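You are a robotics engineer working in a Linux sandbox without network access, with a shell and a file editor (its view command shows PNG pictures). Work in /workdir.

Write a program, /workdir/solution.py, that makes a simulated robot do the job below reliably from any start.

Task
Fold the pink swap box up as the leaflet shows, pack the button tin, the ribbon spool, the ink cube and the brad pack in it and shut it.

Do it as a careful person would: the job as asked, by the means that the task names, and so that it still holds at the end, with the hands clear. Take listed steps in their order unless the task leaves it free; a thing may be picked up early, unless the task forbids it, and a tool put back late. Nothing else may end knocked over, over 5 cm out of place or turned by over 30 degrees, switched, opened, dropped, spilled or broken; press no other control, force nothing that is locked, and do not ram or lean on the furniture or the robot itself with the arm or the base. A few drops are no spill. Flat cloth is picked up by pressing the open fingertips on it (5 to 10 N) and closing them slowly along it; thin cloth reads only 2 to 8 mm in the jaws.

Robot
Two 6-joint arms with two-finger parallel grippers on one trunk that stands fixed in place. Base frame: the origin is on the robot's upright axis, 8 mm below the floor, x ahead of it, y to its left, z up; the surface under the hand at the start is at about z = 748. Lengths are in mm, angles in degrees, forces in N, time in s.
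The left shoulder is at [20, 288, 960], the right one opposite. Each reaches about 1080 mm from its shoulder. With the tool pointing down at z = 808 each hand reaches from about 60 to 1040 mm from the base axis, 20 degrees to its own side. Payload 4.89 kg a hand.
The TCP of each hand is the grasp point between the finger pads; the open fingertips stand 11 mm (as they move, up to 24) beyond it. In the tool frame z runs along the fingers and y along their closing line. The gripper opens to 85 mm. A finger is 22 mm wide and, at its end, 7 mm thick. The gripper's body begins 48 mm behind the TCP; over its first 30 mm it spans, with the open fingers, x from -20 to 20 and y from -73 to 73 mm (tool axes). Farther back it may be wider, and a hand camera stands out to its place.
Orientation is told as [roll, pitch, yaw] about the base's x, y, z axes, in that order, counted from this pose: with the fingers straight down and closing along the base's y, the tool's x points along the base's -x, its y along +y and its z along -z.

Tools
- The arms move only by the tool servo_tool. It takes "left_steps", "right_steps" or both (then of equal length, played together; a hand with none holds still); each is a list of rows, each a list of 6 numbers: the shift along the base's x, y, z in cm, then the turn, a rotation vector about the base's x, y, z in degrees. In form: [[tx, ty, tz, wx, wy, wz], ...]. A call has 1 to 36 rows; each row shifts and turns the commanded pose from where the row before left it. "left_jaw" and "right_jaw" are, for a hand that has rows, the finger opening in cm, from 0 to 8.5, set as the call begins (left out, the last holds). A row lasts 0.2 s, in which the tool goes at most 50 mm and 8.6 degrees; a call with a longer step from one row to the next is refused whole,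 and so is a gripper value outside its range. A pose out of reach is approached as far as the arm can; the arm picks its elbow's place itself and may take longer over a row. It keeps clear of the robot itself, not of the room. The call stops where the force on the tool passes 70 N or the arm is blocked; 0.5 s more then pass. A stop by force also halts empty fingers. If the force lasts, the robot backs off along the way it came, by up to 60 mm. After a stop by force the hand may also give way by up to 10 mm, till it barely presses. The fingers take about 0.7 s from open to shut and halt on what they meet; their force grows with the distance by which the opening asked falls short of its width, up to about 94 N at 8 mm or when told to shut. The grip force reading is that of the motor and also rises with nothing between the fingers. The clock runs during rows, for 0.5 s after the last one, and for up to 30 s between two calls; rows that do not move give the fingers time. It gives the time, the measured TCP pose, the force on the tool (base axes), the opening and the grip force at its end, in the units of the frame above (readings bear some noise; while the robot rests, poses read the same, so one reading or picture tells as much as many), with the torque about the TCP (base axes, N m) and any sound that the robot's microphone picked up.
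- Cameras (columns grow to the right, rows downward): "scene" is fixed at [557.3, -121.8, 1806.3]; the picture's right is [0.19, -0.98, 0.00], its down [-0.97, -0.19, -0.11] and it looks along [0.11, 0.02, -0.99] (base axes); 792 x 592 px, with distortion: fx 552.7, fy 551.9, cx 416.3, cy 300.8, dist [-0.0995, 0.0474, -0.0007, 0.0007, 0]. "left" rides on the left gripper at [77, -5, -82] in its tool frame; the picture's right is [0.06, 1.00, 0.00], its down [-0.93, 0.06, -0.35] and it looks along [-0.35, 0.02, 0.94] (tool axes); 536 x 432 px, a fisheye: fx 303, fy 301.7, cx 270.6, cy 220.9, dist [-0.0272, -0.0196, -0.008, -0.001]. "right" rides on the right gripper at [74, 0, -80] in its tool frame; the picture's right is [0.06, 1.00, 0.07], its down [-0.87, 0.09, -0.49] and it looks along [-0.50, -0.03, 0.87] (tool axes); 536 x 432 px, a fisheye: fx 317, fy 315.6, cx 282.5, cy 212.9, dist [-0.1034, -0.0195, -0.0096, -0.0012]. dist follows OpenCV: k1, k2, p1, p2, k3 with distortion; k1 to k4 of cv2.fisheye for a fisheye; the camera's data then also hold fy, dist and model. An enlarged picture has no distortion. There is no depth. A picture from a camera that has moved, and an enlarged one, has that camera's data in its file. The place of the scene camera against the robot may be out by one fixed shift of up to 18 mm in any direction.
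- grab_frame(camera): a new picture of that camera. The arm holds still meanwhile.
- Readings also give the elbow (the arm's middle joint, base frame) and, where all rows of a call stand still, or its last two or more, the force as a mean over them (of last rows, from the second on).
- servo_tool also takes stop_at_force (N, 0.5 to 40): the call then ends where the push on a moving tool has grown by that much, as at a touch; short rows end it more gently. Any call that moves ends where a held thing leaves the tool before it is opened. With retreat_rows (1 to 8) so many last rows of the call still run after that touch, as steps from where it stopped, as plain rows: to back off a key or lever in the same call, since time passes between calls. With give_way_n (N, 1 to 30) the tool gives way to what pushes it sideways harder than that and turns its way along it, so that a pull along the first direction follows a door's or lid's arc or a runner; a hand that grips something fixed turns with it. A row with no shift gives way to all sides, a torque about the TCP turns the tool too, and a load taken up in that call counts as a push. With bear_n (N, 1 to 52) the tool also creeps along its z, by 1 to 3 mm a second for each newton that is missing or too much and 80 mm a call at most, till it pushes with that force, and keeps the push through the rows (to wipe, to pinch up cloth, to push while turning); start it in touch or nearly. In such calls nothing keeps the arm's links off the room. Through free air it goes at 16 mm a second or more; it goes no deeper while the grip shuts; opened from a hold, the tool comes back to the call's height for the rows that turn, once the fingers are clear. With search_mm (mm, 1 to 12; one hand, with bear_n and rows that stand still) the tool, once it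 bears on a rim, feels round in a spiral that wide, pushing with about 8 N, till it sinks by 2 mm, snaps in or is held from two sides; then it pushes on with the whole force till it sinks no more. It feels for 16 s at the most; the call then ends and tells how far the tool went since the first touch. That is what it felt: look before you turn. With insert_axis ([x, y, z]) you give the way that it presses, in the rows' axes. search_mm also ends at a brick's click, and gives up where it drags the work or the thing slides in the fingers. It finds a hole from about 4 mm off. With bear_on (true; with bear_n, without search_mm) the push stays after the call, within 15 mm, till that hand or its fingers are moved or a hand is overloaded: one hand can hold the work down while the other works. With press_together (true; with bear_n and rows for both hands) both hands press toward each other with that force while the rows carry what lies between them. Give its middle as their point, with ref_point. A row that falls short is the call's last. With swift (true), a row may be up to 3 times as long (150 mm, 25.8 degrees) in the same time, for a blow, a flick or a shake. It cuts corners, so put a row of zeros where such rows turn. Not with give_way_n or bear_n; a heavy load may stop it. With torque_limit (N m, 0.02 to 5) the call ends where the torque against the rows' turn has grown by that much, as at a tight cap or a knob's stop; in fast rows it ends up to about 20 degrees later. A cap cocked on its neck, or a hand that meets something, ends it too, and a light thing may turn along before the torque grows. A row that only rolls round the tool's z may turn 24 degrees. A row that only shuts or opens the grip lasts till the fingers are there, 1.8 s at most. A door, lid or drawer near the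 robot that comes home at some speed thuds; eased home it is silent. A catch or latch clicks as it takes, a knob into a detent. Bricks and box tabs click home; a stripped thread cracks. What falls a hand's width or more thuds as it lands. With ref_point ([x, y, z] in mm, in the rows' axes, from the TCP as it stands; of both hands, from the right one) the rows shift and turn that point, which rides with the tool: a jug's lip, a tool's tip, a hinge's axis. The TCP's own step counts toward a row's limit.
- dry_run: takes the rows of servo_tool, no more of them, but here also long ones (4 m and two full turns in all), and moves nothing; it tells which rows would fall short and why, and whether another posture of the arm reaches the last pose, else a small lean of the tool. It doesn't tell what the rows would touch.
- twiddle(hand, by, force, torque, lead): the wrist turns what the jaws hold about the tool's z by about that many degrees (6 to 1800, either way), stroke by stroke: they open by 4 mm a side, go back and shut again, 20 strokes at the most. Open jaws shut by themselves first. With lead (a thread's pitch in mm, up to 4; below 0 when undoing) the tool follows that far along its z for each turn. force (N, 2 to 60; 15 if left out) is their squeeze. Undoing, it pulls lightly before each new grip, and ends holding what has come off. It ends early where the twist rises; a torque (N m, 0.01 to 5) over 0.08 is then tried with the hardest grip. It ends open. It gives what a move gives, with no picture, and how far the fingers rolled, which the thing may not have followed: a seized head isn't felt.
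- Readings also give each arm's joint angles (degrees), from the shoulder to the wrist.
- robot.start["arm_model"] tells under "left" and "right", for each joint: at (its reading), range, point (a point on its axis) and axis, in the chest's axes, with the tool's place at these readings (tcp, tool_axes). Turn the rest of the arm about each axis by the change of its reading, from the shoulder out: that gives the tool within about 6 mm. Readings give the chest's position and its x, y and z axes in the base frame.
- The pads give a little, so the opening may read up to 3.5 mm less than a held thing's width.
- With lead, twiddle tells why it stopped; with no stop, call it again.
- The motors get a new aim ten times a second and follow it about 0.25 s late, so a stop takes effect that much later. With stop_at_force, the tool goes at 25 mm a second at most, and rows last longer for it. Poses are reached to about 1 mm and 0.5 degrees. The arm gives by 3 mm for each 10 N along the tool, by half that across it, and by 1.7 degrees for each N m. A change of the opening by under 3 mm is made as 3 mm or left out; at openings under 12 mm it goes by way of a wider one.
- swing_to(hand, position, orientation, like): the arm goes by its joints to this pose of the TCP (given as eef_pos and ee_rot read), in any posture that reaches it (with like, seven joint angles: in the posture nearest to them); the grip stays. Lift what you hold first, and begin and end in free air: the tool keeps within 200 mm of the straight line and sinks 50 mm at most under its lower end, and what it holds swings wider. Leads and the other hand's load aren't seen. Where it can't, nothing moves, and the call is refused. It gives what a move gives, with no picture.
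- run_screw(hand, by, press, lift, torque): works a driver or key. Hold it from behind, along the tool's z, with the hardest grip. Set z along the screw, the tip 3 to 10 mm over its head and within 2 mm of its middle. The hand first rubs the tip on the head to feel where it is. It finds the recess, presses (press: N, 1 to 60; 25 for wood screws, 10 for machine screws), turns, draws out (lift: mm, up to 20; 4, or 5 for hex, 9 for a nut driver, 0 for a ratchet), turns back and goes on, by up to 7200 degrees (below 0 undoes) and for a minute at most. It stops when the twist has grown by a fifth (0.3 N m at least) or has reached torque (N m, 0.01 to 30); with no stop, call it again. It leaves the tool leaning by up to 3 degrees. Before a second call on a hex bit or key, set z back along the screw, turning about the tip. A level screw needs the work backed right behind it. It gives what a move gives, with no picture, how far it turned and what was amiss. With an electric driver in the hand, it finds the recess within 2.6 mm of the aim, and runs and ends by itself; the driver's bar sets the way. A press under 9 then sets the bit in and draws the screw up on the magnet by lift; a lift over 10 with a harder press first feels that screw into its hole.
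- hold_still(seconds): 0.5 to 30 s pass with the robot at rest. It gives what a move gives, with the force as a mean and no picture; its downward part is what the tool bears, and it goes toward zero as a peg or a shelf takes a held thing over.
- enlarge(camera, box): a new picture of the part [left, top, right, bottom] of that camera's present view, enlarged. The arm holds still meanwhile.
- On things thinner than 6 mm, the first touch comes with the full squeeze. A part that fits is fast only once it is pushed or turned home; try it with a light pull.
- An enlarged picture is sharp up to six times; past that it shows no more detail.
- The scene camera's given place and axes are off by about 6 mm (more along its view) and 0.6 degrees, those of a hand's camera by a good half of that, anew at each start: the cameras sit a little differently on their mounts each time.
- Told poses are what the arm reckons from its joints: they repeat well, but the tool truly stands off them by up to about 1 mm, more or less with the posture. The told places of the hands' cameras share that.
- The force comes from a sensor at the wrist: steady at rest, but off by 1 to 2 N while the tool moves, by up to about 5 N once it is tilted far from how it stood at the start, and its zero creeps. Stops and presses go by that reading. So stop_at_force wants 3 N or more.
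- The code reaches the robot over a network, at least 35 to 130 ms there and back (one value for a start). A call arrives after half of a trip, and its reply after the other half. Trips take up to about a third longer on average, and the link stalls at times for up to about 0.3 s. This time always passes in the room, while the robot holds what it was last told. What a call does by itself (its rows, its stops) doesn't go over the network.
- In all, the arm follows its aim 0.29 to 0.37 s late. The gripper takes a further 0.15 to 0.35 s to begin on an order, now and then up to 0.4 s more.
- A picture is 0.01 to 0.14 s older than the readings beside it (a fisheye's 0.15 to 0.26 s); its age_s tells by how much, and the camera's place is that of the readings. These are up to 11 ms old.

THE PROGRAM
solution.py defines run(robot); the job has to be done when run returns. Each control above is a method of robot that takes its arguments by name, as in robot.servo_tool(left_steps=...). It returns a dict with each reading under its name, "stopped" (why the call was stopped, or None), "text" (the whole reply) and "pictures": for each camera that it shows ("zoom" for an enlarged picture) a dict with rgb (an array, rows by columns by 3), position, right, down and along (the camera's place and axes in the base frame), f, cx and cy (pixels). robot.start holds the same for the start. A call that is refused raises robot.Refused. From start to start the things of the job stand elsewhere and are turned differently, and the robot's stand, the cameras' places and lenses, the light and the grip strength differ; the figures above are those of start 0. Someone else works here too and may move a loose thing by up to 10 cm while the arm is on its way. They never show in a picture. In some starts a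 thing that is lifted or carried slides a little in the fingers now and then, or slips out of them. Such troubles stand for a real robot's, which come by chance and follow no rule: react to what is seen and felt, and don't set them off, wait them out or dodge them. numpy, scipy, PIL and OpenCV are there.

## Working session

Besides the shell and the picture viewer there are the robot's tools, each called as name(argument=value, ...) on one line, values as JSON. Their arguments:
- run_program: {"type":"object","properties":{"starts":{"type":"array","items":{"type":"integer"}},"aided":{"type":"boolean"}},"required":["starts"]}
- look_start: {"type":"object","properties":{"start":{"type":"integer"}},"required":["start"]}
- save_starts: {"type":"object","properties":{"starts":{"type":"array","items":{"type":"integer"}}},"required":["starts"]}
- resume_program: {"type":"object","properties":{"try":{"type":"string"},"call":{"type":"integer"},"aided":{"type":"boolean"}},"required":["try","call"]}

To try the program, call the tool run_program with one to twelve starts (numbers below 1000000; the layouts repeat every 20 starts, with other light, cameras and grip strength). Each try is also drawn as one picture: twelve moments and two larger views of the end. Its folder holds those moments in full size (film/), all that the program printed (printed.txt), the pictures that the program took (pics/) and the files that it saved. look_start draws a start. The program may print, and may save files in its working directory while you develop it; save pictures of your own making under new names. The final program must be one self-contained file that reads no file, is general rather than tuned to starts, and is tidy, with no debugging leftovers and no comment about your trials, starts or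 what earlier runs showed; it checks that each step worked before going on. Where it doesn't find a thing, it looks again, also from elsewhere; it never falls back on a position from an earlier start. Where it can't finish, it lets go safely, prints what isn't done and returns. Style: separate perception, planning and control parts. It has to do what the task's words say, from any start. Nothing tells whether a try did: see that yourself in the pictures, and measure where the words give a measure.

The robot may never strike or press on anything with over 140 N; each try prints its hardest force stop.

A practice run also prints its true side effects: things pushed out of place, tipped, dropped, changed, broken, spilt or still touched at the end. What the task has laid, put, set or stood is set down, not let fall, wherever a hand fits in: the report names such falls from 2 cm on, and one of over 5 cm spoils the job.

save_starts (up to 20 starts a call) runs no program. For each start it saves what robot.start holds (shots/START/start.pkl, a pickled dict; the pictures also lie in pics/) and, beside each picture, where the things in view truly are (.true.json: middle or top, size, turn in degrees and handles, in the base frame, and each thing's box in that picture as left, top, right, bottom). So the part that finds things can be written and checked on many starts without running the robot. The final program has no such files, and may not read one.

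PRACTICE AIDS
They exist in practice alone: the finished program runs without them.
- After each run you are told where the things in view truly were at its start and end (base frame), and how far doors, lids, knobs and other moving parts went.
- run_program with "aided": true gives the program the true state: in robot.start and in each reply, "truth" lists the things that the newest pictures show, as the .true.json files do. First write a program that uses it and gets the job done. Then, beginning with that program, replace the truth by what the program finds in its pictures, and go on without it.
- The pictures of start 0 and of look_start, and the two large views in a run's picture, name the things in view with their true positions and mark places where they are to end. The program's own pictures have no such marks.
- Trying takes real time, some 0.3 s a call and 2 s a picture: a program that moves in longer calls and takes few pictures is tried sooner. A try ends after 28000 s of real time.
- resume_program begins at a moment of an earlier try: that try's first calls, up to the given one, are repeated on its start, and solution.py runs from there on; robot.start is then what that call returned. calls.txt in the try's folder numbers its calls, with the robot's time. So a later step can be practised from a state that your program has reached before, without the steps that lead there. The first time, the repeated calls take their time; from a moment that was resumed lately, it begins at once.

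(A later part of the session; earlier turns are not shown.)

```bash
cd /workdir && cat src/40_plan.py src/50_rig.py src/55_eyes.py
```

```text
# ======================================================================================
# Planning: which hand does what, and in which posture
# ======================================================================================

Stage = namedtuple("Stage", "score worker route hold")
AMPLE = 40.0
HOVER = 100.0


def flipped(route):
    return {name: leg._replace(poses=[pose @ turn(Z, 180) for pose in leg.poses])
            for name, leg in route.items()}


def corrected(route, correction):
    return {name: leg._replace(poses=[correction @ pose for pose in leg.poses])
            for name, leg in route.items()}


def either_way(routes):
    return [variant for route in routes for variant in (route, flipped(route))]


def hover(hold):
    return behind(above(hold, 15), HOVER)


def poses_of(route):
    return np.array([pose for leg in route.values() for pose in leg.poses])


def apart(centres, radii, others, other_radii):
    """For each set of balls (sets x balls x 3), its distance from the other balls."""
    gaps = np.full(len(centres), np.inf)
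    for radius in np.unique(other_radii):
        tree = cKDTree(others[..., other_radii == radius, :].reshape(-1, 3))
        near = tree.query(centres, distance_upper_bound=radius + radii.max() + 2 * AMPLE)[0]
        gaps = np.minimum(gaps, (near - radii - radius).reshape(len(centres), -1).min(axis=1))
    return gaps


def comfort(*margins):
    """One score from several margins: mainly the worst, which is below 0 if the plan fails."""
    margins = np.array(np.broadcast_arrays(*margins), float)
    return np.minimum(margins.min(axis=0), AMPLE) + 0.05 * (np.minimum(margins, 2 * AMPLE) - 2 * AMPLE).mean(axis=0)


def stagger(arms, tracks):
    """The clearance between two moving arms, and by how many rows the right should lag for it."""
    (left, radii), (right, _) = (arms[hand].balls(tracks[hand], 60.0) for hand in HANDS)
    gaps = np.array([apart(right, radii, balls, radii) for balls in left])
    rows = np.arange(-len(right), len(left) + len(right))

    def clearance(lag):
        passing = gaps[np.clip(rows, 0, len(left) - 1), np.clip(rows - lag, 0, len(right) - 1)]
        return min(passing.min(), 30) - abs(lag) / 10

    return max((clearance(lag), lag) for lag in range(-len(right), len(left) + 1))


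class Planner:
    def __init__(self, arms):
        self.arms = arms
        self.leaflet = self.obstacles = self.outlines = self.ground = None

    def furnish(self, box, leaflet, board):
        """Take note of the leaflet, which leans back from its foot, and of the loaded board.

        The table is known to reach at least round all that lies on it.
        """
        foot, rim = (np.pad(along_outline(outline, 12.0), ((0, 0), (0, 1)), constant_values=box.place[2])
                     for outline in (leaflet, board))
        slope = Z + 0.45 * unit(foot.mean(axis=0) * (1, 1, 0))
        self.leaflet = np.vstack([foot + height * slope for height in range(0, 300, 12)])
        self.obstacles = cKDTree(np.vstack([self.leaflet, rim + 15 * Z]))
        self.outlines = [(leaflet, 35.0), (board, 0.0)]
        self.ground = hull(np.vstack([leaflet, board, box.points()[:, :2]]))

    def admit_to_board(self):
        self.obstacles = cKDTree(self.leaflet)

    def park(self, hand, table, aside=210.0):
        """A pose near the trunk, out of the scene camera's way."""
        return shift(400, aside * self.arms[hand].mirror[1], table + 310) @ tilt(15, 180) @ DOWN

    def home(self, hand, place, back=190.0, height=295.0):
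        """A pose above everything on the table from which the hand's camera looks at a place."""
        arm = self.arms[hand]
        way = arm.shoulder[:2] - place[:2]
        stand = shift(max(back, np.linalg.norm(way) - 780), -50 * arm.mirror[1], height)
        poses = (shift(*place[:3]) @ turn(Z, atan2(way[1], way[0]) - aside * arm.mirror[1]) @ stand
                 for aside in range(0, 181, 5))
        pose = next(pose for pose in poses if np.linalg.norm(pose[:2, 3] - arm.shoulder[:2]) > 330)
        return pose @ tilt(15) @ turn(Z, 180) @ DOWN

    def nearest(self, place):
        return min(HANDS, key=lambda hand: np.linalg.norm(self.arms[hand].shoulder - place[:3]))

    def overhead(self, hand, place, yaw, height=230.0):
        """An upright pose over a place; at yaw 0 the camera is on the shoulder's side."""
        way = place[:2] - self.arms[hand].shoulder[:2]
        return shift(*place[:3]) @ shift(z=height) @ turn(Z, atan2(way[1], way[0]) + yaw) @ DOWN

    def room(self, centres, radii, table):
        """How far each set of balls keeps from the obstacles and, but for the fingers, the table."""
        things = self.obstacles.query(centres, distance_upper_bound=200)[0] - radii
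        height = (centres[..., 2] - radii - table)[..., 6:]
        return np.minimum(2 * things.reshape(len(centres), -1).min(axis=1),
                          4 * height.reshape(len(centres), -1).min(axis=1))

    def judge(self, hand, route, table):
        """A route's margins to the arm's limits and to the room, and the balls that it sweeps."""
        arm, poses = self.arms[hand], poses_of(route)
        parts = [arm.balls(leg.poses, leg.gap) for leg in route.values()]
        centres, radii = np.vstack([centres for centres, _ in parts]), parts[0][1]
        return 2 * arm.ease(poses), self.room(centres[None], radii, table)[0], centres, radii

    def pair(self, box, routes, holds, keep_off, workers=HANDS, sequel=None):
        """The best way for one hand to run one of the routes while the other takes one of the holds.

        sequel(box, hold) gives a pose that the holding hand must be able to take next.
        """
        best = Stage(-np.inf, None, None, None)
        later = [[sequel(box, hold) for hold in holds]] if sequel else []
        paths = np.stack([hover(holds), (hover(holds) + holds) / 2, holds, *later], axis=1)
        card = cKDTree(keep_off)
        for worker in workers:
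            arm = self.arms[OTHER[worker]]
            centres, radii = arm.balls(paths, 0.0)
            ease, room = 2 * arm.ease(paths), self.room(centres, radii, box.place[2])
            free = 3 * (card.query(centres[:, :3, :13], distance_upper_bound=90)[0] - radii[:13]).min(axis=(1, 2))
            usable = np.argsort(-comfort(ease, room, free))[:400]
            for route in routes:
                reach, space, swept, sizes = self.judge(worker, route, box.place[2])
                if min(reach, space) < best.score:
                    continue
                gaps = apart(centres[usable, 2:], radii, swept, sizes)
                gaps = np.minimum(gaps, apart(centres[usable, :2], radii, swept[[0, 1, -1]], sizes))
                scores = comfort(reach, space, ease[usable], room[usable], free[usable], gaps)
                scores -= 20 * (1 + holds[usable, 2, 2])
                if scores.max() > best.score + 2:
                    stage = Stage(scores.max(), worker, route, holds[usable[scores.argmax()]])
                    stage = stage._replace(score=min(stage.score, 10 + self.crossing(box, stage)))
                    best = max(best, stage, key=lambda option: option.score)
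        return best

    def crossing(self, box, stage):
        """The clearance between the arms on their ways from their lookouts to a stage and back."""
        clearances = []
        for pose in poses_of(stage.route)[[0, -1]]:
            goals = {stage.worker: pose, OTHER[stage.worker]: hover(stage.hold)}
            tracks = {hand: [self.home(hand, box.place)] for hand in HANDS}
            for hand, track in tracks.items():
                track += self.arms[hand].glide(track[0], goals[hand], 7)
            clearances.append(stagger(self.arms, tracks)[0])
        return min(clearances)

    def beside(self, box, routes, worker, other):
        """The best of the routes for one hand while the other stands at a given pose."""
        centres, radii = self.arms[OTHER[worker]].balls([other], 0.0)
        stages = []
        for route in routes:
            reach, space, swept, sizes = self.judge(worker, route, box.place[2])
            score = comfort(reach, space, apart(centres, radii, swept, sizes)[0])
            stages.append(Stage(score, worker, route, None))
        return max(stages, key=lambda stage: stage.score)

    def passage(self, box, hand, goal, other):
        """The margin of a hand's way in to a goal, past the box and the other hand."""
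        arm = self.arms[hand]
        centres, radii = arm.balls(arm.glide(self.home(hand, box.place, 330), goal, 12), 30.0)
        card = (cKDTree(box.points()).query(centres)[0] - radii).min()
        return 15 + 2 * min(card, apart(*self.arms[OTHER[hand]].balls([other], 0.0), centres, radii)[0])

    def spin(self, box, hand, pose, move, rate):
        """The turn of the held box that suits the next work best; rate(box, pose) yields its margins."""
        best = -np.inf, 0
        for yaw in sorted(range(-300, 301, 15), key=abs):
            leg, cost = spin_leg(box, pose, yaw, move), abs(yaw) / 40
            reach, score, _, _ = self.judge(hand, {"spin": leg}, box.place[2])
            if reach <= 0 or AMPLE - cost <= best[0]:
                continue
            for margin in rate(box.moved(*move[:2], yaw), leg.poses[-1]):
                score = min(score, margin)
                if score - cost <= best[0]:
                    break
            best = max(best, (score - cost, yaw))
        return best[1]

    def card_room(self, box):
        """The margin by which the open box keeps off the leaflet and from over the supplies."""
        points = box.raised_points()
        return min(2 * (self.obstacles.query(points)[0].min() - 8), outside(self.outlines[-1][0], points).min() - 25)

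    def roomier(self, box, edges=(), choices=(), radius=125.0):
        """The shift of the box that leaves room round it and at some panels' edges.

        It also brings one route out of each of the choices within a hand's reach.
        """
        moves = level_grid(np.zeros(3), 210, 15).reshape(-1, 3)
        moves = moves[(outside(self.ground, box.place[:3] + moves) < -60) | ~moves.any(axis=1)]
        zones = np.vstack([carry(box.hinge(name), circle(1.0) * (25, 50, 0) + (PANELS[name].length + 8) * X)
                           for name in edges] + [carry(box.pose, circle(radius))])
        card, places = box.points()[::2], box.place[:3] + moves
        margins = [(-outside(self.ground, places) - 45) / 2]
        for outline, keep in self.outlines:
            margins.append(2 * (outside(outline, zones + moves[:, None]).min(axis=1) - keep))
            now = min(outside(outline, card).min(), 12.0)
            passing = [outside(outline, card + part * moves[:, None]).min(axis=1) for part in (0.2, 0.4, 0.7, 1.0)]
            margins.append(AMPLE + 10 * np.minimum(np.min(passing, axis=0) - now + 1, 0))
        strain = 0.0
        for arm in self.arms.values():
            far = np.linalg.norm((places - arm.shoulder)[:, :2], axis=1)
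            near = np.linalg.norm((zones + moves[:, None] - arm.shoulder)[..., :2], axis=-1).min(axis=1)
            strain += np.maximum(far - 780, 0) + np.maximum(390 - near, 0)
        shifts = np.array([shift(*move) for move in moves])[:, None]
        for routes in choices:
            margins.append(np.max([1.5 * arm.ease(shifts @ poses_of(route))
                                   for route in either_way(routes) for arm in self.arms.values()], axis=0))
        return moves[np.argmax(comfort(*margins) - strain / 3 - np.linalg.norm(moves, axis=1) / 8 - 4 * moves.any(axis=1))]

    def fetch(self, box, item, others):
        """The best way to carry a supply into the box, low over whatever lies between."""
        things = np.vstack([box.raised_points()] + [item_points(other) for other in others])
        near, plan = cKDTree(things), cKDTree(things[:, :2])
        width, best = SUPPLIES[item.name].width, Stage(-np.inf, None, None, None)
        fingers = [(x, side * (width / 2 + y), 12) for x in (-8, 0, 8) for y in (10, 15) for side in (-1, 1)]
        for (take, put), hand in itertools.product(grips(box, item), HANDS):
            cost = 150 * (1 + take[2, 2]) + 6 * (hand != self.nearest(item.place))
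            if AMPLE - cost <= best.score or self.arms[hand].ease([[take], [put]]).min() < 0:
                continue
            way = [take] + self.arms[hand].glide(take, put, int(np.linalg.norm((put - take)[:3, 3]) / 25) + 3)
            under = plan.query_ball_point([pose[:2, 3] for pose in way], 80.0)
            way = [above(pose, (things[k, 2] - item.place[2]).max(initial=10) + 10 + take[2, 3] - pose[2, 3])
                   for pose, k in zip(way, under)]
            high = shift(*(50 * unit(self.arms[hand].shoulder - take[:3, 3]) + 80 * Z))
            route = {"near": Leg([high @ behind(take, HOVER), behind(take, HOVER)], OPEN),
                     "take": Leg([behind(take, 30), take], width + 18),
                     "carry": Leg(way, width),
                     "put": Leg([put], width),
                     "leave": Leg([behind(put, HOVER), high @ behind(put, HOVER)], OPEN)}
            reach, space, swept, sizes = self.judge(hand, route, box.place[2])
            body = 3 * (near.query(swept[:, 6:], distance_upper_bound=120)[0] - sizes[6:]).min()
            gap = 4 * (near.query(carry(take, fingers))[0].min() - 5)
            parked = self.arms[OTHER[hand]].balls([self.park(OTHER[hand], box.place[2], 480)], OPEN)
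            score = comfort(reach, space, body, gap, apart(*parked, swept, sizes)[0]) - cost - np.linalg.norm(difference(take, put)[1]) / 40
            if score > best.score:
                best = Stage(score, hand, route, None)
        return best


# ======================================================================================
# Control: the robot
# ======================================================================================

class Rig:
    """Moves the hands through poses and keeps the newest readings."""

    ROWS = 36
    GIVE = 0.4

    def __init__(self, robot):
        self.robot, self.now, self.heard = robot, robot.start, ""
        self.arms = {hand: Arm(hand, robot.start) for hand in HANDS}
        self.aims = {hand: self.pose(hand) for hand in HANDS}

    def pose(self, hand):
        pose = shift(*self.now[hand + "_eef_pos"])
        pose[:3, :3] = Rotation.from_euler("xyz", self.now[hand + "_ee_rot"], degrees=True).as_matrix()
        return pose @ DOWN

    def force(self, hand):
        return np.array(self.now[hand + "_ft_force"], float)

    def gap(self, hand):
        return float(self.now[hand + "_opening"])

    def balls(self):
        parts = [self.arms[hand].balls(self.pose(hand), self.gap(hand)) for hand in HANDS]
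        return np.vstack([centres for centres, _ in parts]), np.hstack([radii for _, radii in parts])

    def note(self, reply):
        self.now = reply
        self.heard += "".join(line for line in reply["text"].splitlines() if "heard" in line)

    def wait(self, seconds):
        self.note(self.robot.hold_still(seconds=seconds))

    def play(self, tracks, jaws=None, **options):
        """Run one row for each pose."""
        jaws = {hand + "_jaw": gap / 10 for hand, gap in (jaws or {}).items()}
        count = max(map(len, tracks.values()))
        tracks = {hand: track + track[-1:] * (count - len(track)) for hand, track in tracks.items()}
        done = 0
        while done < count:
            part = {hand: [self.aims[hand]] + track[done:done + self.ROWS]
                    for hand, track in tracks.items()}
            rows = {hand + "_steps": [[*(move / 10).tolist(), *spin.tolist()]
                                      for move, spin in map(difference, poses, poses[1:])]
                    for hand, poses in part.items()}
            self.note(self.robot.servo_tool(**rows, **jaws, **options))
            stopped, short = self.now["stopped"], "out of reach" in self.now["text"]
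            if stopped or short:
                return self.recover(stopped, {hand: track[done:] for hand, track in tracks.items()})
            self.aims.update({hand: poses[-1] for hand, poses in part.items()})
            done += self.ROWS

    def recover(self, stopped, tracks):
        """A call also ends when a panel slips off the fingers; then the rest of it is still run."""
        rest = {hand: [self.aims[hand]] for hand in HANDS}
        for hand in HANDS:
            load = self.force(hand) * (np.linalg.norm(self.force(hand)) > 8)
            self.aims[hand] = shift(*(-self.GIVE * load)) @ self.pose(hand)
        if "left the tool" not in self.now["text"]:
            raise Blocked(stopped or "a pose was out of reach")
        row = re.search(r"stopped in row (\d+)", self.now["text"])
        for hand, track in tracks.items():
            rest[hand] = track[min(int(row[1]) if row else self.ROWS, len(track)) - 1:]
        self.move(rest)

    def move(self, paths, jaws=None, stride=45.0, swing=8.0, **options):
        """Lead each hand through its poses, by at most stride mm and swing degrees a row."""
        tracks = {}
        for hand, path in paths.items():
            tracks[hand] = []
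            for start, end in zip([self.aims[hand], *path], path):
                move, spin = difference(start, end)
                count = int(max(np.linalg.norm(move) / stride, np.linalg.norm(spin) / swing)) + 1
                for k in np.arange(1, count + 1) / count:
                    pose = turn(spin, k) @ start
                    pose[:3, 3] = start[:3, 3] + k * move
                    tracks[hand].append(pose)
        self.play(tracks, jaws, **options)

    def travel(self, goals, jaws=None, swift=True):
        """Go through free air, then take the measured poses as the commanded ones."""
        stride, swing = (70.0, 16.0) if swift else (40.0, 7.0)
        tracks = {}
        for hand, goal in goals.items():
            way = [self.aims[hand]] + self.arms[hand].glide(self.aims[hand], goal, 12)
            longest = np.linalg.norm(list(map(difference, way, way[1:])), axis=-1).max(axis=0)
            count = int(12 * (longest / (stride, swing)).max()) + 1
            tracks[hand] = self.arms[hand].glide(self.aims[hand], goal, count) + [goal]
        if len(tracks) == 2:
            _, lag = stagger(self.arms, {hand: [self.aims[hand]] + tracks[hand] for hand in HANDS})
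            tracks = {hand: [self.aims[hand]] * delay + tracks[hand] for hand, delay in zip(HANDS, (-lag, lag))}
        self.play(tracks, jaws, **({"swift": True} if swift else {}))
        for hand in goals:
            self.aims[hand] = self.pose(hand)

    def jaws(self, hand, gap, rows=2):
        self.play({hand: [self.aims[hand]] * rows}, {hand: gap})

    def feel(self, hand, way, unloaded, push):
        """Inch along a way till the hand pushes about as hard as wanted; gives the shift made."""
        start = self.aims[hand]
        for _ in range(2):
            missing = push - (unloaded - self.force(hand)) @ way
            if abs(missing) > 1.5:
                self.move({hand: [shift(*(way * np.clip(0.6 * missing, -2, 2))) @ self.aims[hand]] * 2})
        if (unloaded - self.force(hand)) @ way < 1.0:
            self.move({hand: [start]})
        return (self.aims[hand] - start)[:3, 3]

    def follow(self, hand, route, *names):
        """Run the named legs of a route, or all of them."""
        offset = np.zeros(3)
        for leg in (route[name] for name in names or route):
            start, unloaded = self.aims[hand], self.force(hand)
            poses = [shift(*offset) @ pose for pose in leg.poses]
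            guard = {"stop_at_force": leg.limit} if leg.limit else {}
            self.move({hand: poses}, {hand: leg.gap}, leg.stride, leg.swing, **guard)
            if leg.push:
                offset += self.feel(hand, unit((poses[-1] - start)[:3, 3]), unloaded, leg.push)
            if leg.dwell:
                self.wait(leg.dwell)

    def press(self, hand, pose, depth):
        """Come down on something and bear on it by the arm's own springiness."""
        unloaded = self.force(hand)
        self.move({hand: [above(pose, height) for height in (8, 3, -2, -depth / 2, -depth, -depth)]}, {hand: 0.0})
        if not 0.5 * depth < (self.force(hand) - unloaded)[2] < 3 * depth + 20:
            raise Blocked("the holding hand did not meet the card where it was seen")

    def lower(self, hand, pose, force):
        """Go slowly toward a pose; tells whether a touch ended the move."""
        try:
            self.play({hand: [pose]}, stop_at_force=force)
        except Blocked:
            return True
        return False

    def holding(self, hand):
        return self.now[hand + "_grasp_force"] > 8.0

    def grip(self, hand, width):
        """Narrow the jaws step by step, so that they squeeze no harder than they need to."""
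        for gap in np.arange(width + 1.5, width - 9, -3.1):
            self.jaws(hand, gap, 3)
            if self.holding(hand):
                return
        raise Blocked("the fingers closed on nothing")

    def retrace(self, hand, way):
        """Go back along the part of a way that the hand has come."""
        reached = np.linalg.norm((np.array(way) - self.aims[hand])[:, :3, 3], axis=1).argmin()
        self.move({hand: way[reached::-1]})

    def set_down(self, hand, pose):
        """Lower what the hand holds till it stands, let go and draw the fingers off it."""
        if not self.holding(hand):
            raise Blocked("the thing slipped out of the fingers")
        self.move({hand: [above(pose, 14)]}, stride=20.0)
        self.lower(hand, above(pose, -5), 4.0)
        self.jaws(hand, self.gap(hand) + 8, 3)
        self.move({hand: [behind(pose, 20), behind(pose, 65)]})

    def withdraw(self, height):
        """Let go of any card and lift both hands to a height."""
        for hand in HANDS:
            if self.aims[hand][2, 3] < height:
                self.jaws(hand, min(self.gap(hand) + 10, OPEN))
                clear = behind(self.aims[hand], 30)
                with contextlib.suppress(Blocked):
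                    self.move({hand: [clear, above(clear, max(height - clear[2, 3], 0))]}, stride=25.0)


class Eyes:
    """Takes pictures, and keeps what has been learnt of each camera's mount and colour cast."""

    def __init__(self, rig):
        self.rig, pictures = rig, rig.now["pictures"]
        self.mounts = {camera: np.zeros(6) for camera in pictures}
        self.pinks = {camera: np.array([0.3, 0.05], np.float32) for camera in pictures}
        self.first = {camera: self.view(camera, picture) for camera, picture in pictures.items()}
        self.first_poses = {hand: rig.pose(hand) for hand in HANDS}

    def view(self, camera, picture):
        view = View(camera, picture, self.rig.balls(), self.mounts)
        view.tell_pink(self.pinks[camera])
        return view

    def grab(self, camera, points=None):
        """A new picture, enlarged round the points if any are given and they are in sight."""
        if points is not None:
            first = self.first[camera]
            if camera in HANDS:
                points = carry(self.first_poses[camera] @ inverse(self.rig.pose(camera)), points)
            pixels = np.clip(first.project(points), 0, first.clear.shape[::-1]).astype(int)
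            if np.ptp(pixels, axis=0).min() > 60:
                box = [*pixels.min(axis=0).tolist(), *pixels.max(axis=0).tolist()]
                return self.view(camera, self.rig.robot.enlarge(camera=camera, box=box)["pictures"]["zoom"])
        return self.view(camera, self.rig.robot.grab_frame(camera=camera)["pictures"][camera])

    def learn_pink(self, box, views):
        points = box.points()
        for camera in self.pinks:
            own = [view for view in views if view.camera == camera]
            samples = np.vstack([view.sample(view.chroma, points)[view.shows(points)] for view in own])
            if len(samples) > 50:
                self.pinks[camera] = np.median(samples, axis=0)
            for view in own:
                view.tell_pink(self.pinks[camera])
```

```bash
cd /workdir && cat src/60_job.py; cat dev/mock2.py
```

```text
# ======================================================================================
# The job
# ======================================================================================

WORK_AREA = 650.0, 0.0, 745.0
TRIES = 5
ANY_FOLD = range(0, 126, 2)
SIDEWAYS = -45, 0, 45, 135, 180, 225
FRONT_AT_REST = {"front wall": 50.0, "wall top": 38.0}
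LID_SCAN = {"back wall": range(0, 94, 3), "lid": range(-2, 100, 3)}
HELD_LID_SCAN = {"back wall": range(48, 94, 3), "lid": range(0, 44, 3)}


class Bench:
    """What is known of the things on the table, kept up to date by looking."""

    def __init__(self, rig, planner):
        self.rig, self.planner, self.eyes = rig, planner, Eyes(rig)
        self.box, self.settled = Box(*WORK_AREA, 0.0), set()
        self.leaflet, self.items = None, {}

    @property
    def table(self):
        return self.box.place[2]

    def go(self, goals):
        self.rig.travel(goals, dict.fromkeys(goals, OPEN))

    def park(self, aside=210.0):
        self.go({hand: self.planner.park(hand, self.table, aside) for hand in HANDS})

    def find_blank(self):
        views = list(self.eyes.first.values())
        for aside in (210.0, 480.0, None):
            box = search_box(self.box, [view for view in views if view.camera == "scene"], 450, range(0, 360, 4))
            self.eyes.learn_pink(box, views)
            box = BoxFit(box, views, height=10, mounts=self.eyes.mounts).run((20, 14, 8, 5, 3))
            if agreement(box, views) > SURE:
                self.box = box
                return
            if aside:
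                self.eyes.mounts.update({camera: np.zeros(6) for camera in self.eyes.mounts})
                self.park(aside)
                views = [self.eyes.grab(camera) for camera in self.eyes.mounts]
        raise Trouble("the flat box is not to be seen")

    def calibrate(self):
        """Learn how the cameras sit, from views of the blank with one hand turned both ways."""
        hand, views = self.planner.nearest(self.box.place), []
        for _ in range(3):
            views = self.look()
            for yaw in (-85, 85):
                self.go({hand: self.planner.overhead(hand, self.box.place, yaw),
                         OTHER[hand]: self.planner.home(OTHER[hand], self.box.place, 330)})
                views.append(self.eyes.grab(hand))
            self.eyes.learn_pink(self.box, views)
            before = dict(self.eyes.mounts)
            box = BoxFit(self.box, views, height=0.3, mounts=before).run((14, 8, 5, 3, 3))
            if min(agreement(box, [view]) for view in views) > SURE:
                self.box = box
                return
            self.eyes.mounts.update(before)
        raise Trouble("the cameras do not agree on where the box is")

    def look(self, *scans, hands=HANDS, back=190.0):
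        """Measure the box anew, from farther off if the first pictures do not show it."""
        extremes = [{name: angles[end] for ranges in scans for name, angles in ranges.items()} for end in (0, -1)]
        points = np.vstack([self.box.folded(folds).points()[::5] for folds in ({}, *extremes)])
        for farther, margin in ((0, 45.0), (90, 150.0), (200, 200.0)):
            self.go({hand: self.planner.home(hand, self.box.place, back + farther, 295 + farther / 3)
                     for hand in hands})
            around = (points[:, None] + circle(margin)).reshape(-1, 3)
            views = [self.eyes.grab(camera, around) for camera in ("scene", *hands)]
            found = track_box(self.box, views, scans, self.settled)
            if found:
                self.box = found
                return views
        raise Trouble("the box is not to be seen")

    def glance(self, hands):
        """A last look from where the hands are; gives the small correction that it calls for."""
        views, before = [self.eyes.grab(hand) for hand in hands], self.box.pose
        bent = [name for name, fold in self.box.folds.items() if abs(fold) > 10 and name not in self.settled]
        found = BoxFit(self.box, views, bent).run((5, 3))
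        if agreement(found, views) < 0.4 or np.abs(found.place - self.box.place).max() > 5:
            raise Blocked("the box is no longer where it was")
        self.box.place = found.place
        return found.pose @ inverse(before)

    def spot(self, name, view, centre, half):
        """Look for a supply about a place, and note where it is."""
        level = CARD if self.in_box(centre) else BOARD
        item = find_item(view, name, np.array([*centre[:2], self.table + level]), half)
        if item:
            self.items[name] = item
        return item

    def in_box(self, place):
        return bool(on_panel("base", carry(inverse(self.box.pose), place[:3])))

    def packed(self, name):
        return np.linalg.norm(self.items[name].place - slot(self.box, name)[:3, 3]) < 15

    def survey(self, *lost):
        """Find the leaflet and the supplies whose place isn't known, from various sides if need be."""
        self.items = {name: item for name, item in self.items.items() if name not in lost}
        for aside in (210.0, 480.0, 340.0):
            self.park(aside)
            scene = self.eyes.grab("scene")
            if self.leaflet is None:
                self.leaflet = find_leaflet(scene, self.box)
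            for view in itertools.chain([scene], map(self.eyes.grab, HANDS)):
                for name in reversed(SUPPLIES):
                    near = [item.place for item in self.items.values()]
                    if name not in self.items and not (near and self.spot(name, view, np.mean(near, axis=0), 190)):
                        self.spot(name, view, self.box.place, 600)
                if self.leaflet is not None and len(self.items) == len(SUPPLIES):
                    return scene
        raise Trouble("the leaflet or one of the supplies is not to be seen")


class Job:
    def __init__(self, robot):
        self.rig = Rig(robot)
        self.planner = Planner(self.rig.arms)
        self.bench = Bench(self.rig, self.planner)
        self.sides, self.unsure = SIDES, []

    @property
    def box(self):
        return self.bench.box

    def expect(self, folds):
        self.bench.box = self.box.folded(folds)

    def steps(self):
        """Each step with its name; a step is given its count of earlier tries and tells if it is done."""
        yield "find the box", self.get_ready
        yield "raise one side", functools.partial(self.raise_side, 0)
        yield "raise the other side", functools.partial(self.raise_side, 1)
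        for ear in EARS:
            yield f"fold in the {ear}", functools.partial(self.fold_ear, ear)
        for side in SIDES:
            yield f"square the {side}", functools.partial(self.square_side, side)
        yield "raise the front wall", self.raise_front
        yield "lock the front wall over the ears", self.lock_front
        yield "raise the back wall", self.raise_back
        yield "fold the lid's wings and flap", self.shape_lid
        for name in SUPPLIES:
            yield f"pack the {name}", functools.partial(self.pack, name)
        yield "shut the box", self.shut

    def attempt(self, step):
        reason = "it did not come out right"
        for tries in range(TRIES):
            try:
                if step(tries):
                    return
            except Blocked as hitch:
                reason = str(hitch)
                self.rig.withdraw(self.bench.table + 200)
                self.bench.look(*self.unsure)
        raise Trouble(reason)

    # ---- moves that several steps share

    def sound_table(self):
        """The table's height, felt with a fingertip on the box's base."""
        hand, spot = self.planner.nearest(self.box.place), carry(self.box.pose, CARD * Z)
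        pose = self.planner.overhead(hand, spot, 0, fingertip(0))
        self.rig.travel({hand: above(pose, HOVER), OTHER[hand]: self.planner.home(OTHER[hand], spot, 330)},
                        {hand: 0.0})
        self.rig.press(hand, pose, 8.0)
        height = self.rig.pose(hand)[2, 3] - fingertip(0) - CARD
        self.rig.move({hand: [above(pose, 5), above(pose, HOVER)]})
        return height

    def make_room(self, edge, *choices):
        """Slide the box, if need be, to where a panel's edge lies free and some routes are in reach."""
        move = self.planner.roomier(self.box, [edge], choices)
        routes = either_way(slide_routes(self.box, move))
        if not (move.any() and routes):
            return
        homes = {hand: self.planner.home(hand, self.box.place, 330) for hand in HANDS}
        score, hand, route, _ = max((self.planner.beside(self.box, routes, hand, homes[OTHER[hand]])
                                     for hand in HANDS), key=lambda stage: stage.score)
        if score > 0:
            self.bench.go({**homes, hand: route["near"].poses[0]})
            self.rig.follow(hand, corrected(route, self.bench.glance(HANDS)))
            self.bench.box = self.box.moved(*move[:2])
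            self.bench.look()

    def take_places(self, routes, holds, keep_off, depth=14.0, sequel=None):
        """One hand pins the box down while the other comes to the start of the best route."""
        stage = self.planner.pair(self.box, either_way(routes), holds, keep_off, sequel=sequel)
        if stage.score < -12:
            raise Blocked("the arms have no room for it")
        worker, holder, first = stage.worker, OTHER[stage.worker], next(iter(stage.route.values()))
        self.rig.travel({worker: first.poses[0], holder: hover(stage.hold)},
                        {worker: first.gap, holder: 0.0})
        correction = self.bench.glance(HANDS)
        stage = stage._replace(route=corrected(stage.route, correction), hold=correction @ stage.hold)
        self.rig.press(holder, stage.hold, depth)
        return stage

    def release(self, stage):
        self.rig.move({OTHER[stage.worker]: [above(stage.hold, 8), hover(stage.hold)]})

    def swept(self, *passing):
        return np.vstack([self.box.folded(folds).raised_points() for folds in ({}, *passing)])

    def work(self, routes, *passing):
        """Run one of the routes on the pinned box, whose panels pass through the given folds."""
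        stage = self.take_places(routes, base_holds(self.box), self.swept(*passing))
        self.rig.follow(stage.worker, stage.route)
        self.release(stage)
        return stage.worker

    def check(self, folds):
        self.expect(folds)
        self.bench.look(*self.unsure)
        return self.box.folds

    # ---- the steps

    def get_ready(self, tries):
        self.bench.find_blank()
        scene = self.bench.survey()
        self.bench.look()
        self.box.place[2] = self.sound_table()
        self.bench.calibrate()
        board = find_board(scene, self.box, self.bench.items.values())
        self.planner.furnish(self.box, self.bench.leaflet, board)
        self.sides = sorted(SIDES, key=self.handiness, reverse=True)
        return True

    def handiness(self, side):
        """How easily a side can be raised with the box where it is."""
        routes = list(side_routes(self.box, side, 167, 0.0))
        stage = self.planner.pair(self.box, either_way(routes), base_holds(self.box), self.swept({side: 160}))
        return min(stage.score, 20) - np.linalg.norm(self.planner.roomier(self.box, [side], [routes])) / 15

    def raise_side(self, index, tries):
        side = self.sides[index]
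        self.unsure = [{side: ANY_FOLD}] + [{name: range(-60, 40, 2)} for name in family([side])[1:]]
        again = self.box.folds[side] > 60
        self.make_room(side, side_routes(self.box, side, 167, 0.0))
        self.work(side_routes(self.box, side, 167 + 3 * again, 6.0 + 4 * again), {side: 90}, {side: 160})
        return self.check({side: 93.0})[side] > 88

    def fold_ear(self, ear, tries):
        self.unsure = [{ear: ANY_FOLD}]
        bend = 150 + 8 * (self.box.folds[ear] > 60)
        self.work(ear_routes(self.box, ear, bend), *({ear: fold} for fold in (90, 120, 150)))
        return self.check({ear: 86.0})[ear] >= 80

    def square_side(self, side, tries):
        self.unsure = []
        if self.box.folds[side] < 89:
            self.work(side_routes(self.box, side, 99, 3.0))
            self.check({side: 90.0})
        return self.box.folds[side] > 86.5

    def raise_front(self, tries):
        self.unsure = [{"front wall": range(0, 96, 4), "wall top": range(0, 96, 4)}]
        self.make_room("inner wall", front_raise_routes(self.box), front_lock_routes(self.box.folded(FRONT_AT_REST)))
        self.work(front_raise_routes(self.box), {"front wall": 90}, {"front wall": 90, "wall top": 80})
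        return self.check(FRONT_AT_REST)["front wall"] > 35

    def lock_front(self, tries):
        self.unsure = [dict(zip(FRONT, (range(38, 96, 4), range(30, 96, 12), range(0, 100, 8))))]
        keep_off = self.swept(*(dict(zip(FRONT, (90, 90, fold))) for fold in (0, 45)))
        stage = self.take_places(front_lock_routes(self.box), base_holds(self.box, SIDEWAYS), keep_off, 10.0, tab_press)
        worker, helper = stage.worker, OTHER[stage.worker]
        self.rig.follow(worker, stage.route, "near", "roll", "turn")
        try:
            self.seat_tabs(stage)
        finally:
            self.rig.move({helper: [above(self.rig.aims[helper], 8), hover(self.rig.aims[helper])]})
            self.rig.follow(worker, stage.route, "open", "leave")
        locked = dict.fromkeys(FRONT, 90.0)
        if self.check(locked)["front wall"] < 84 or ("click" not in self.rig.heard and tries < 2):
            return False
        self.expect({**locked, **dict.fromkeys(SIDES + EARS[::2], 90.0)})
        self.bench.settled.update(TRAY)
        return True

    def seat_tabs(self, stage):
        """One hand squeezes the doubled wall flat, and eases its grip once the other bears on the top."""
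        worker, helper, press = stage.worker, OTHER[stage.worker], tab_press(self.box, stage.hold)
        self.rig.move({helper: [above(stage.hold, -2)]})
        for _ in range(3):
            self.rig.follow(worker, stage.route, "clasp", "rock")
            if self.rig.gap(worker) < 4 * CARD:
                break
        else:
            raise Blocked("the tabs wedge on the base")
        self.rig.move({helper: [above(stage.hold, 75), above(press, 20)]})
        for depth in (12.0, 15.0, 18.0):
            self.rig.follow(worker, stage.route, "squeeze")
            self.rig.press(helper, press, depth)
            self.rig.follow(worker, stage.route, "ease")
            self.rig.move({helper: [above(press, 10)]})
            if "click" in self.rig.heard:
                return

    def raise_back(self, tries):
        self.unsure = [{"back wall": range(0, 64, 2), "lid": range(-4, 40, 2)}]
        self.make_room("flap", back_routes(self.box))
        self.work(back_routes(self.box), {"back wall": 85, "lid": 15})
        self.check({**LID_AT_REST, "flap": 0.0})
        return self.box.reach("flap")[1] > 90

    def spin(self, hand, rate):
        pose, move = self.rig.aims[hand], self.planner.roomier(self.box, radius=170.0)
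        yaw = self.planner.spin(self.box, hand, pose, move, rate)
        self.rig.follow(hand, {"spin": spin_leg(self.box, pose, yaw, move)})
        self.bench.box = self.box.moved(*move[:2], yaw)

    def shape_lid(self, tries):
        """One hand holds the lid upright and turns the box so that the other can get at each wing."""
        self.unsure = [LID_SCAN] + [{name: ANY_FOLD} for name in (*WINGS, "flap")]
        if self.box.folds["flap"] < 40:
            hand = self.work(lid_routes(self.box), UPRIGHT)
            if self.rig.gap(hand) < 1.0:
                raise Blocked("the fingers missed the lid")
            self.bench.box = self.box.moved(*(-18 * self.box.pose[:2, 1])).folded({"back wall": 69.0, "lid": 21.0})
            self.look_past(hand)
            for wing in WINGS:
                self.fold_wing(hand, wing)
            self.fold_flap(hand)
        return self.check(LID_AT_REST)["flap"] >= 40

    def look_past(self, hand, *scans):
        """Look with the free hand; the lid stands upright in the other, which tells how the back wall leans."""
        self.bench.look(HELD_LID_SCAN, *scans, hands=[OTHER[hand]], back=330)
        out = carry(inverse(self.box.hinge("back wall")), self.rig.pose(hand)[:3, 3])[0]
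        lean = np.degrees(np.arcsin(np.clip(out / PANELS["back wall"].length, 0, 0.7)))
        self.expect({"back wall": 90 - lean, "lid": lean, "flap": 0.0})

    def fold_wing(self, hand, wing):
        worker = OTHER[hand]

        def stage(box, pose, bend=163):
            return self.planner.beside(box, either_way(wing_routes(box, wing, bend)), worker, pose)

        def rate(box, pose):
            best = stage(box, pose)
            yield best.score
            yield self.planner.passage(box, worker, best.route["near"].poses[0], pose)

        for bend in (163, 168, 171):
            if self.box.folds[wing] > 87:
                break
            self.spin(hand, rate)
            route = stage(self.box, self.rig.aims[hand], bend).route
            self.rig.travel({worker: route["near"].poses[0]}, {worker: 0.0})
            self.rig.follow(worker, route)
            self.expect({wing: 91.0})
            self.look_past(hand, {wing: ANY_FOLD})
        if self.box.folds[wing] < 80:
            raise Blocked(f"the {wing} does not stay folded")
        self.bench.settled.add(wing)

    def fold_flap(self, hand):
        def stage(box, pose):
            return self.planner.pair(box, [flap_bend_route(box, pose)], base_holds(box), box.raised_points(), [hand])

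        def rate(box, pose):
            rest = box.folded(LID_AT_REST)
            yield self.planner.card_room(rest)
            best = stage(box, pose)
            yield best.score
            yield self.planner.passage(box, OTHER[hand], hover(best.hold), pose)
            yield self.planner.pair(rest, either_way(shut_routes(rest)), wall_holds(rest), np.zeros((0, 3))).score

        self.spin(hand, rate)
        self.look_past(hand)
        best = stage(self.box, self.rig.aims[hand])
        self.rig.travel({OTHER[hand]: hover(best.hold)}, {OTHER[hand]: 0.0})
        self.rig.press(OTHER[hand], best.hold, 14.0)
        self.rig.follow(hand, best.route)
        self.release(best)

    def pack(self, name, tries):
        self.unsure = []
        self.planner.admit_to_board()
        if tries:
            self.bench.survey(name)
            if self.bench.packed(name):
                return True
        hand, route = self.hover_over(name)
        start, take = route["take"].poses
        self.rig.move({hand: [start] * 2}, {hand: route["take"].gap})
        if self.rig.lower(hand, take, 6.0):
            raise Blocked(f"the fingers met something on their way down to the {name}")
        self.rig.grip(hand, SUPPLIES[name].width)
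        try:
            self.rig.move({hand: route["carry"].poses})
            self.bench.glance(HANDS)
        except Blocked:
            self.rig.retrace(hand, route["carry"].poses)
            self.rig.set_down(hand, take)
            raise
        self.rig.set_down(hand, *route["put"].poses)
        self.rig.follow(hand, route, "leave")
        self.bench.spot(name, self.bench.eyes.grab(hand), slot(self.box, name)[:3, 3], 40)
        return self.bench.packed(name)

    def hover_over(self, name):
        """Bring a hand over a supply and look again, till it is seen to lie still."""
        for _ in range(4):
            item = self.bench.items[name]
            others = [other for other in self.bench.items.values() if other is not item]
            score, hand, route, _ = self.planner.fetch(self.box, item, others)
            if score < -25:
                raise Blocked(f"no hand can get at the {name}")
            self.bench.go({hand: route["near"].poses[0],
                           OTHER[hand]: self.planner.park(OTHER[hand], self.bench.table, 480)})
            self.rig.move({hand: route["near"].poses[1:] * 2})
            seen = self.bench.spot(name, self.bench.eyes.grab(hand), item.place, 140)
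            if seen is None:
                raise Blocked(f"the {name} is no longer where it was")
            period = 90 if SUPPLIES[name].width == SUPPLIES[name].length else 180
            twist = (seen.yaw - item.yaw + period / 2) % period - period / 2
            if np.linalg.norm(seen.place - item.place) < 10 and abs(twist) < 12:
                correction = shift(*seen.place) @ turn(Z, twist) @ shift(*-item.place)
                route["carry"].poses[0] = correction @ route["carry"].poses[0]
                return hand, {**route, **corrected({"take": route["take"]}, correction)}
        raise Blocked(f"the {name} does not lie still")

    def shut(self, tries):
        self.unsure = [LID_SCAN]
        self.bench.settled.add("flap")
        self.bench.look()
        stage = self.take_places(shut_routes(self.box), wall_holds(self.box), np.zeros((0, 3)), 5.0)
        lid, tuck = stage.route, tuck_route(self.box, stage.hold)
        worker, helper = stage.worker, OTHER[stage.worker]
        self.rig.follow(worker, lid, "near", "swing")
        self.rig.follow(helper, tuck, "near", "bend")
        self.rig.play({worker: lid["enter"].poses, helper: tuck["enter"].poses})
        self.rig.follow(helper, tuck, "away")
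        self.rig.follow(worker, lid, "down")
        if self.rig.force(worker)[2] > 15:
            raise Blocked("the lid does not go in")
        self.rig.follow(helper, tuck, "press")
        self.rig.follow(worker, lid, "leave")
        self.rig.follow(helper, tuck, "leave")
        self.rig.wait(3.0)
        self.expect({"back wall": 88.0, "lid": 94.0})
        views = self.bench.look(LID_SCAN)
        folds = self.box.folds
        if folds["back wall"] > 75 and folds["lid"] > 65:
            folds["back wall"] = 88.0
            folds["lid"] = lid_fold(self.box, views)
        return folds["back wall"] + folds["lid"] > 178


def run(robot):
    job = Job(robot)
    steps_left = list(job.steps())
    try:
        while steps_left:
            job.attempt(steps_left[0][1])
            steps_left.pop(0)
        print("The box is folded, packed and shut.")
    except (Trouble, Blocked, robot.Refused) as trouble:
        job.rig.withdraw(job.bench.table + 250)
        print(f"Stopped: {trouble}. Not done: " + "; ".join(name for name, _ in steps_left) + ".")
exec(open('/workdir/dev/off.py').read())
class Mock:
    class Refused(Exception): pass
    def __init__(s,n):
        s.start=tr.start(n);s.r=dict(s.start,text='',stopped=None);s.rig=Rig(s);s.calls=0;s.log={};s.pics=0
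    def bad(s,k,v,lim):
        if v<lim and os.environ.get('V'):
            import traceback;print('  ',k,round(v),[f.name for f in traceback.extract_stack()][2:-3],[(s.rig.aims[h][:3,3]-s.job.box.place[:3]).round() for h in HANDS],s.job.box.place.round())
        if v<lim: s.log[k]=min(s.log.get(k,99),round(v))
    def servo_tool(s,swift=False,**a):
        k=3 if swift else 1;P={h:[s.rig.aims[h]] for h in HANDS};s.calls+=1
        for h in HANDS:
            rows=a.get(h+'_steps')
            if not rows: continue
            assert len(rows)<=36;n=len(rows);P[h]=[]
            for r in rows:
                assert np.linalg.norm(r[:3])<=5*k and np.linalg.norm(r[3:])<=8.6*k,r
                for _ in range(k):
                    p=turn(r[3:],1/k)@s.rig.aims[h];p[:3,3]=s.rig.aims[h][:3,3]+np.array(r[:3])*10/k;s.rig.aims[h]=p;P[h].append(p)
            s.bad('ease',float(s.rig.arms[h].ease(P[h])),-2)
            s.r[h+'_eef_pos']=p[:3,3];s.r[h+'_ee_rot']=Rotation.from_matrix((p@DOWN)[:3,:3]).as_euler('xyz',degrees=True)
            if h+'_jaw' in a: assert 0<=a[h+'_jaw']<=8.5;s.r[h+'_opening']=a[h+'_jaw']*10
        (c,r),(d,q)=B=[s.rig.arms[h].balls(P[h],s.r[h+'_opening']) for h in HANDS]
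        s.bad('arms'+'T'*swift,(np.linalg.norm(c[:,:,None]-d[:,None],axis=-1)-r[:,None]-q).min(),5)
        for h,(c,r) in zip(HANDS,B):
            if s.job.planner.obstacles: s.bad('obst',(s.job.planner.obstacles.query(c)[0]-r).min(),3)
            if swift and len(P[h])>1: s.bad('cardT',(cKDTree(s.job.box.points()).query(c)[0]-r).min(),8)
        s.r['t']+=n*.2+.7;return dict(s.r)
    def hold_still(s,seconds): s.r['t']+=seconds;return dict(s.r)
def go(n):
    m=Mock(n);job=m.job=Job(m);b=job.bench;T=tr.truth(n);b.find_blank();first=b.eyes.first['scene'];out=[]
    def grab(*a): m.pics+=1;return first
    b.eyes.grab=grab;G=globals();G['track_box']=lambda box,*a:box;b.glance=lambda h:np.eye(4)
    def survey(*a):
        b.park();b.leaflet=find_leaflet(first,b.box)
        for k in SUPPLIES: b.items[k]=Item(k,np.array([*T[k]['centre'][:2],b.table+6]),T[k]['yaw'])
        return first
    def cal():
        h=job.planner.nearest(b.box.place);b.look()
        for y in (-85,85): b.go({h:job.planner.overhead(h,b.box.place,y),OTHER[h]:job.planner.home(OTHER[h],b.box.place,330)})
    b.survey=survey;b.calibrate=cal
    def spot(k,v,c,half): b.items[k]=b.items[k]._replace(place=np.array([*c[:2],b.table+6]));return b.items[k]
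    b.spot=spot;R=job.rig;R.heard='click';R.feel=lambda *a:np.zeros(3);R.holding=lambda h:True;R.gap=lambda h:max(2.9,m.r[h+'_opening'])
    R.press=lambda h,p,d:R.move({h:[p]})
    for nm in ('take_places','make_room','spin'):
        def w(f,nm):
            def g(*a):
                y=job.box.place.copy();r=f(*a);d=job.box.place-y
                if nm!='make_room' or d.any(): out.append('%s%.0f'%(r.worker[0],r.score) if nm=='take_places' else 'D%s'%(d[:3]@job.box.pose[:3,:2]).round().astype(int) if nm=='make_room' else 'S%.0f'%d[3])
                return r
            return g
        setattr(job,nm,w(getattr(job,nm),nm))
    f=job.planner.fetch
    def fetch(*a): r=f(*a);out.append('F%s%.0f'%((r.worker or '-')[0],r.score));return r
    job.planner.fetch=fetch;t=time.time()
    for i,(name,step) in enumerate(job.steps()):
        try: step(0)
        except Blocked as e: out.append('BLOCKED(%s %s)'%(name,e));break
        if m.log: out.append('!%d%s'%(i,m.log));m.log={}
    print(n,' '.join(out).replace("'",''),'| t=%.0f calls=%d pics=%d cpu=%.0f'%(m.r['t'],m.calls,m.pics,time.time()-t),flush=True)
for n in sys.argv[1:]: go(int(n))
```

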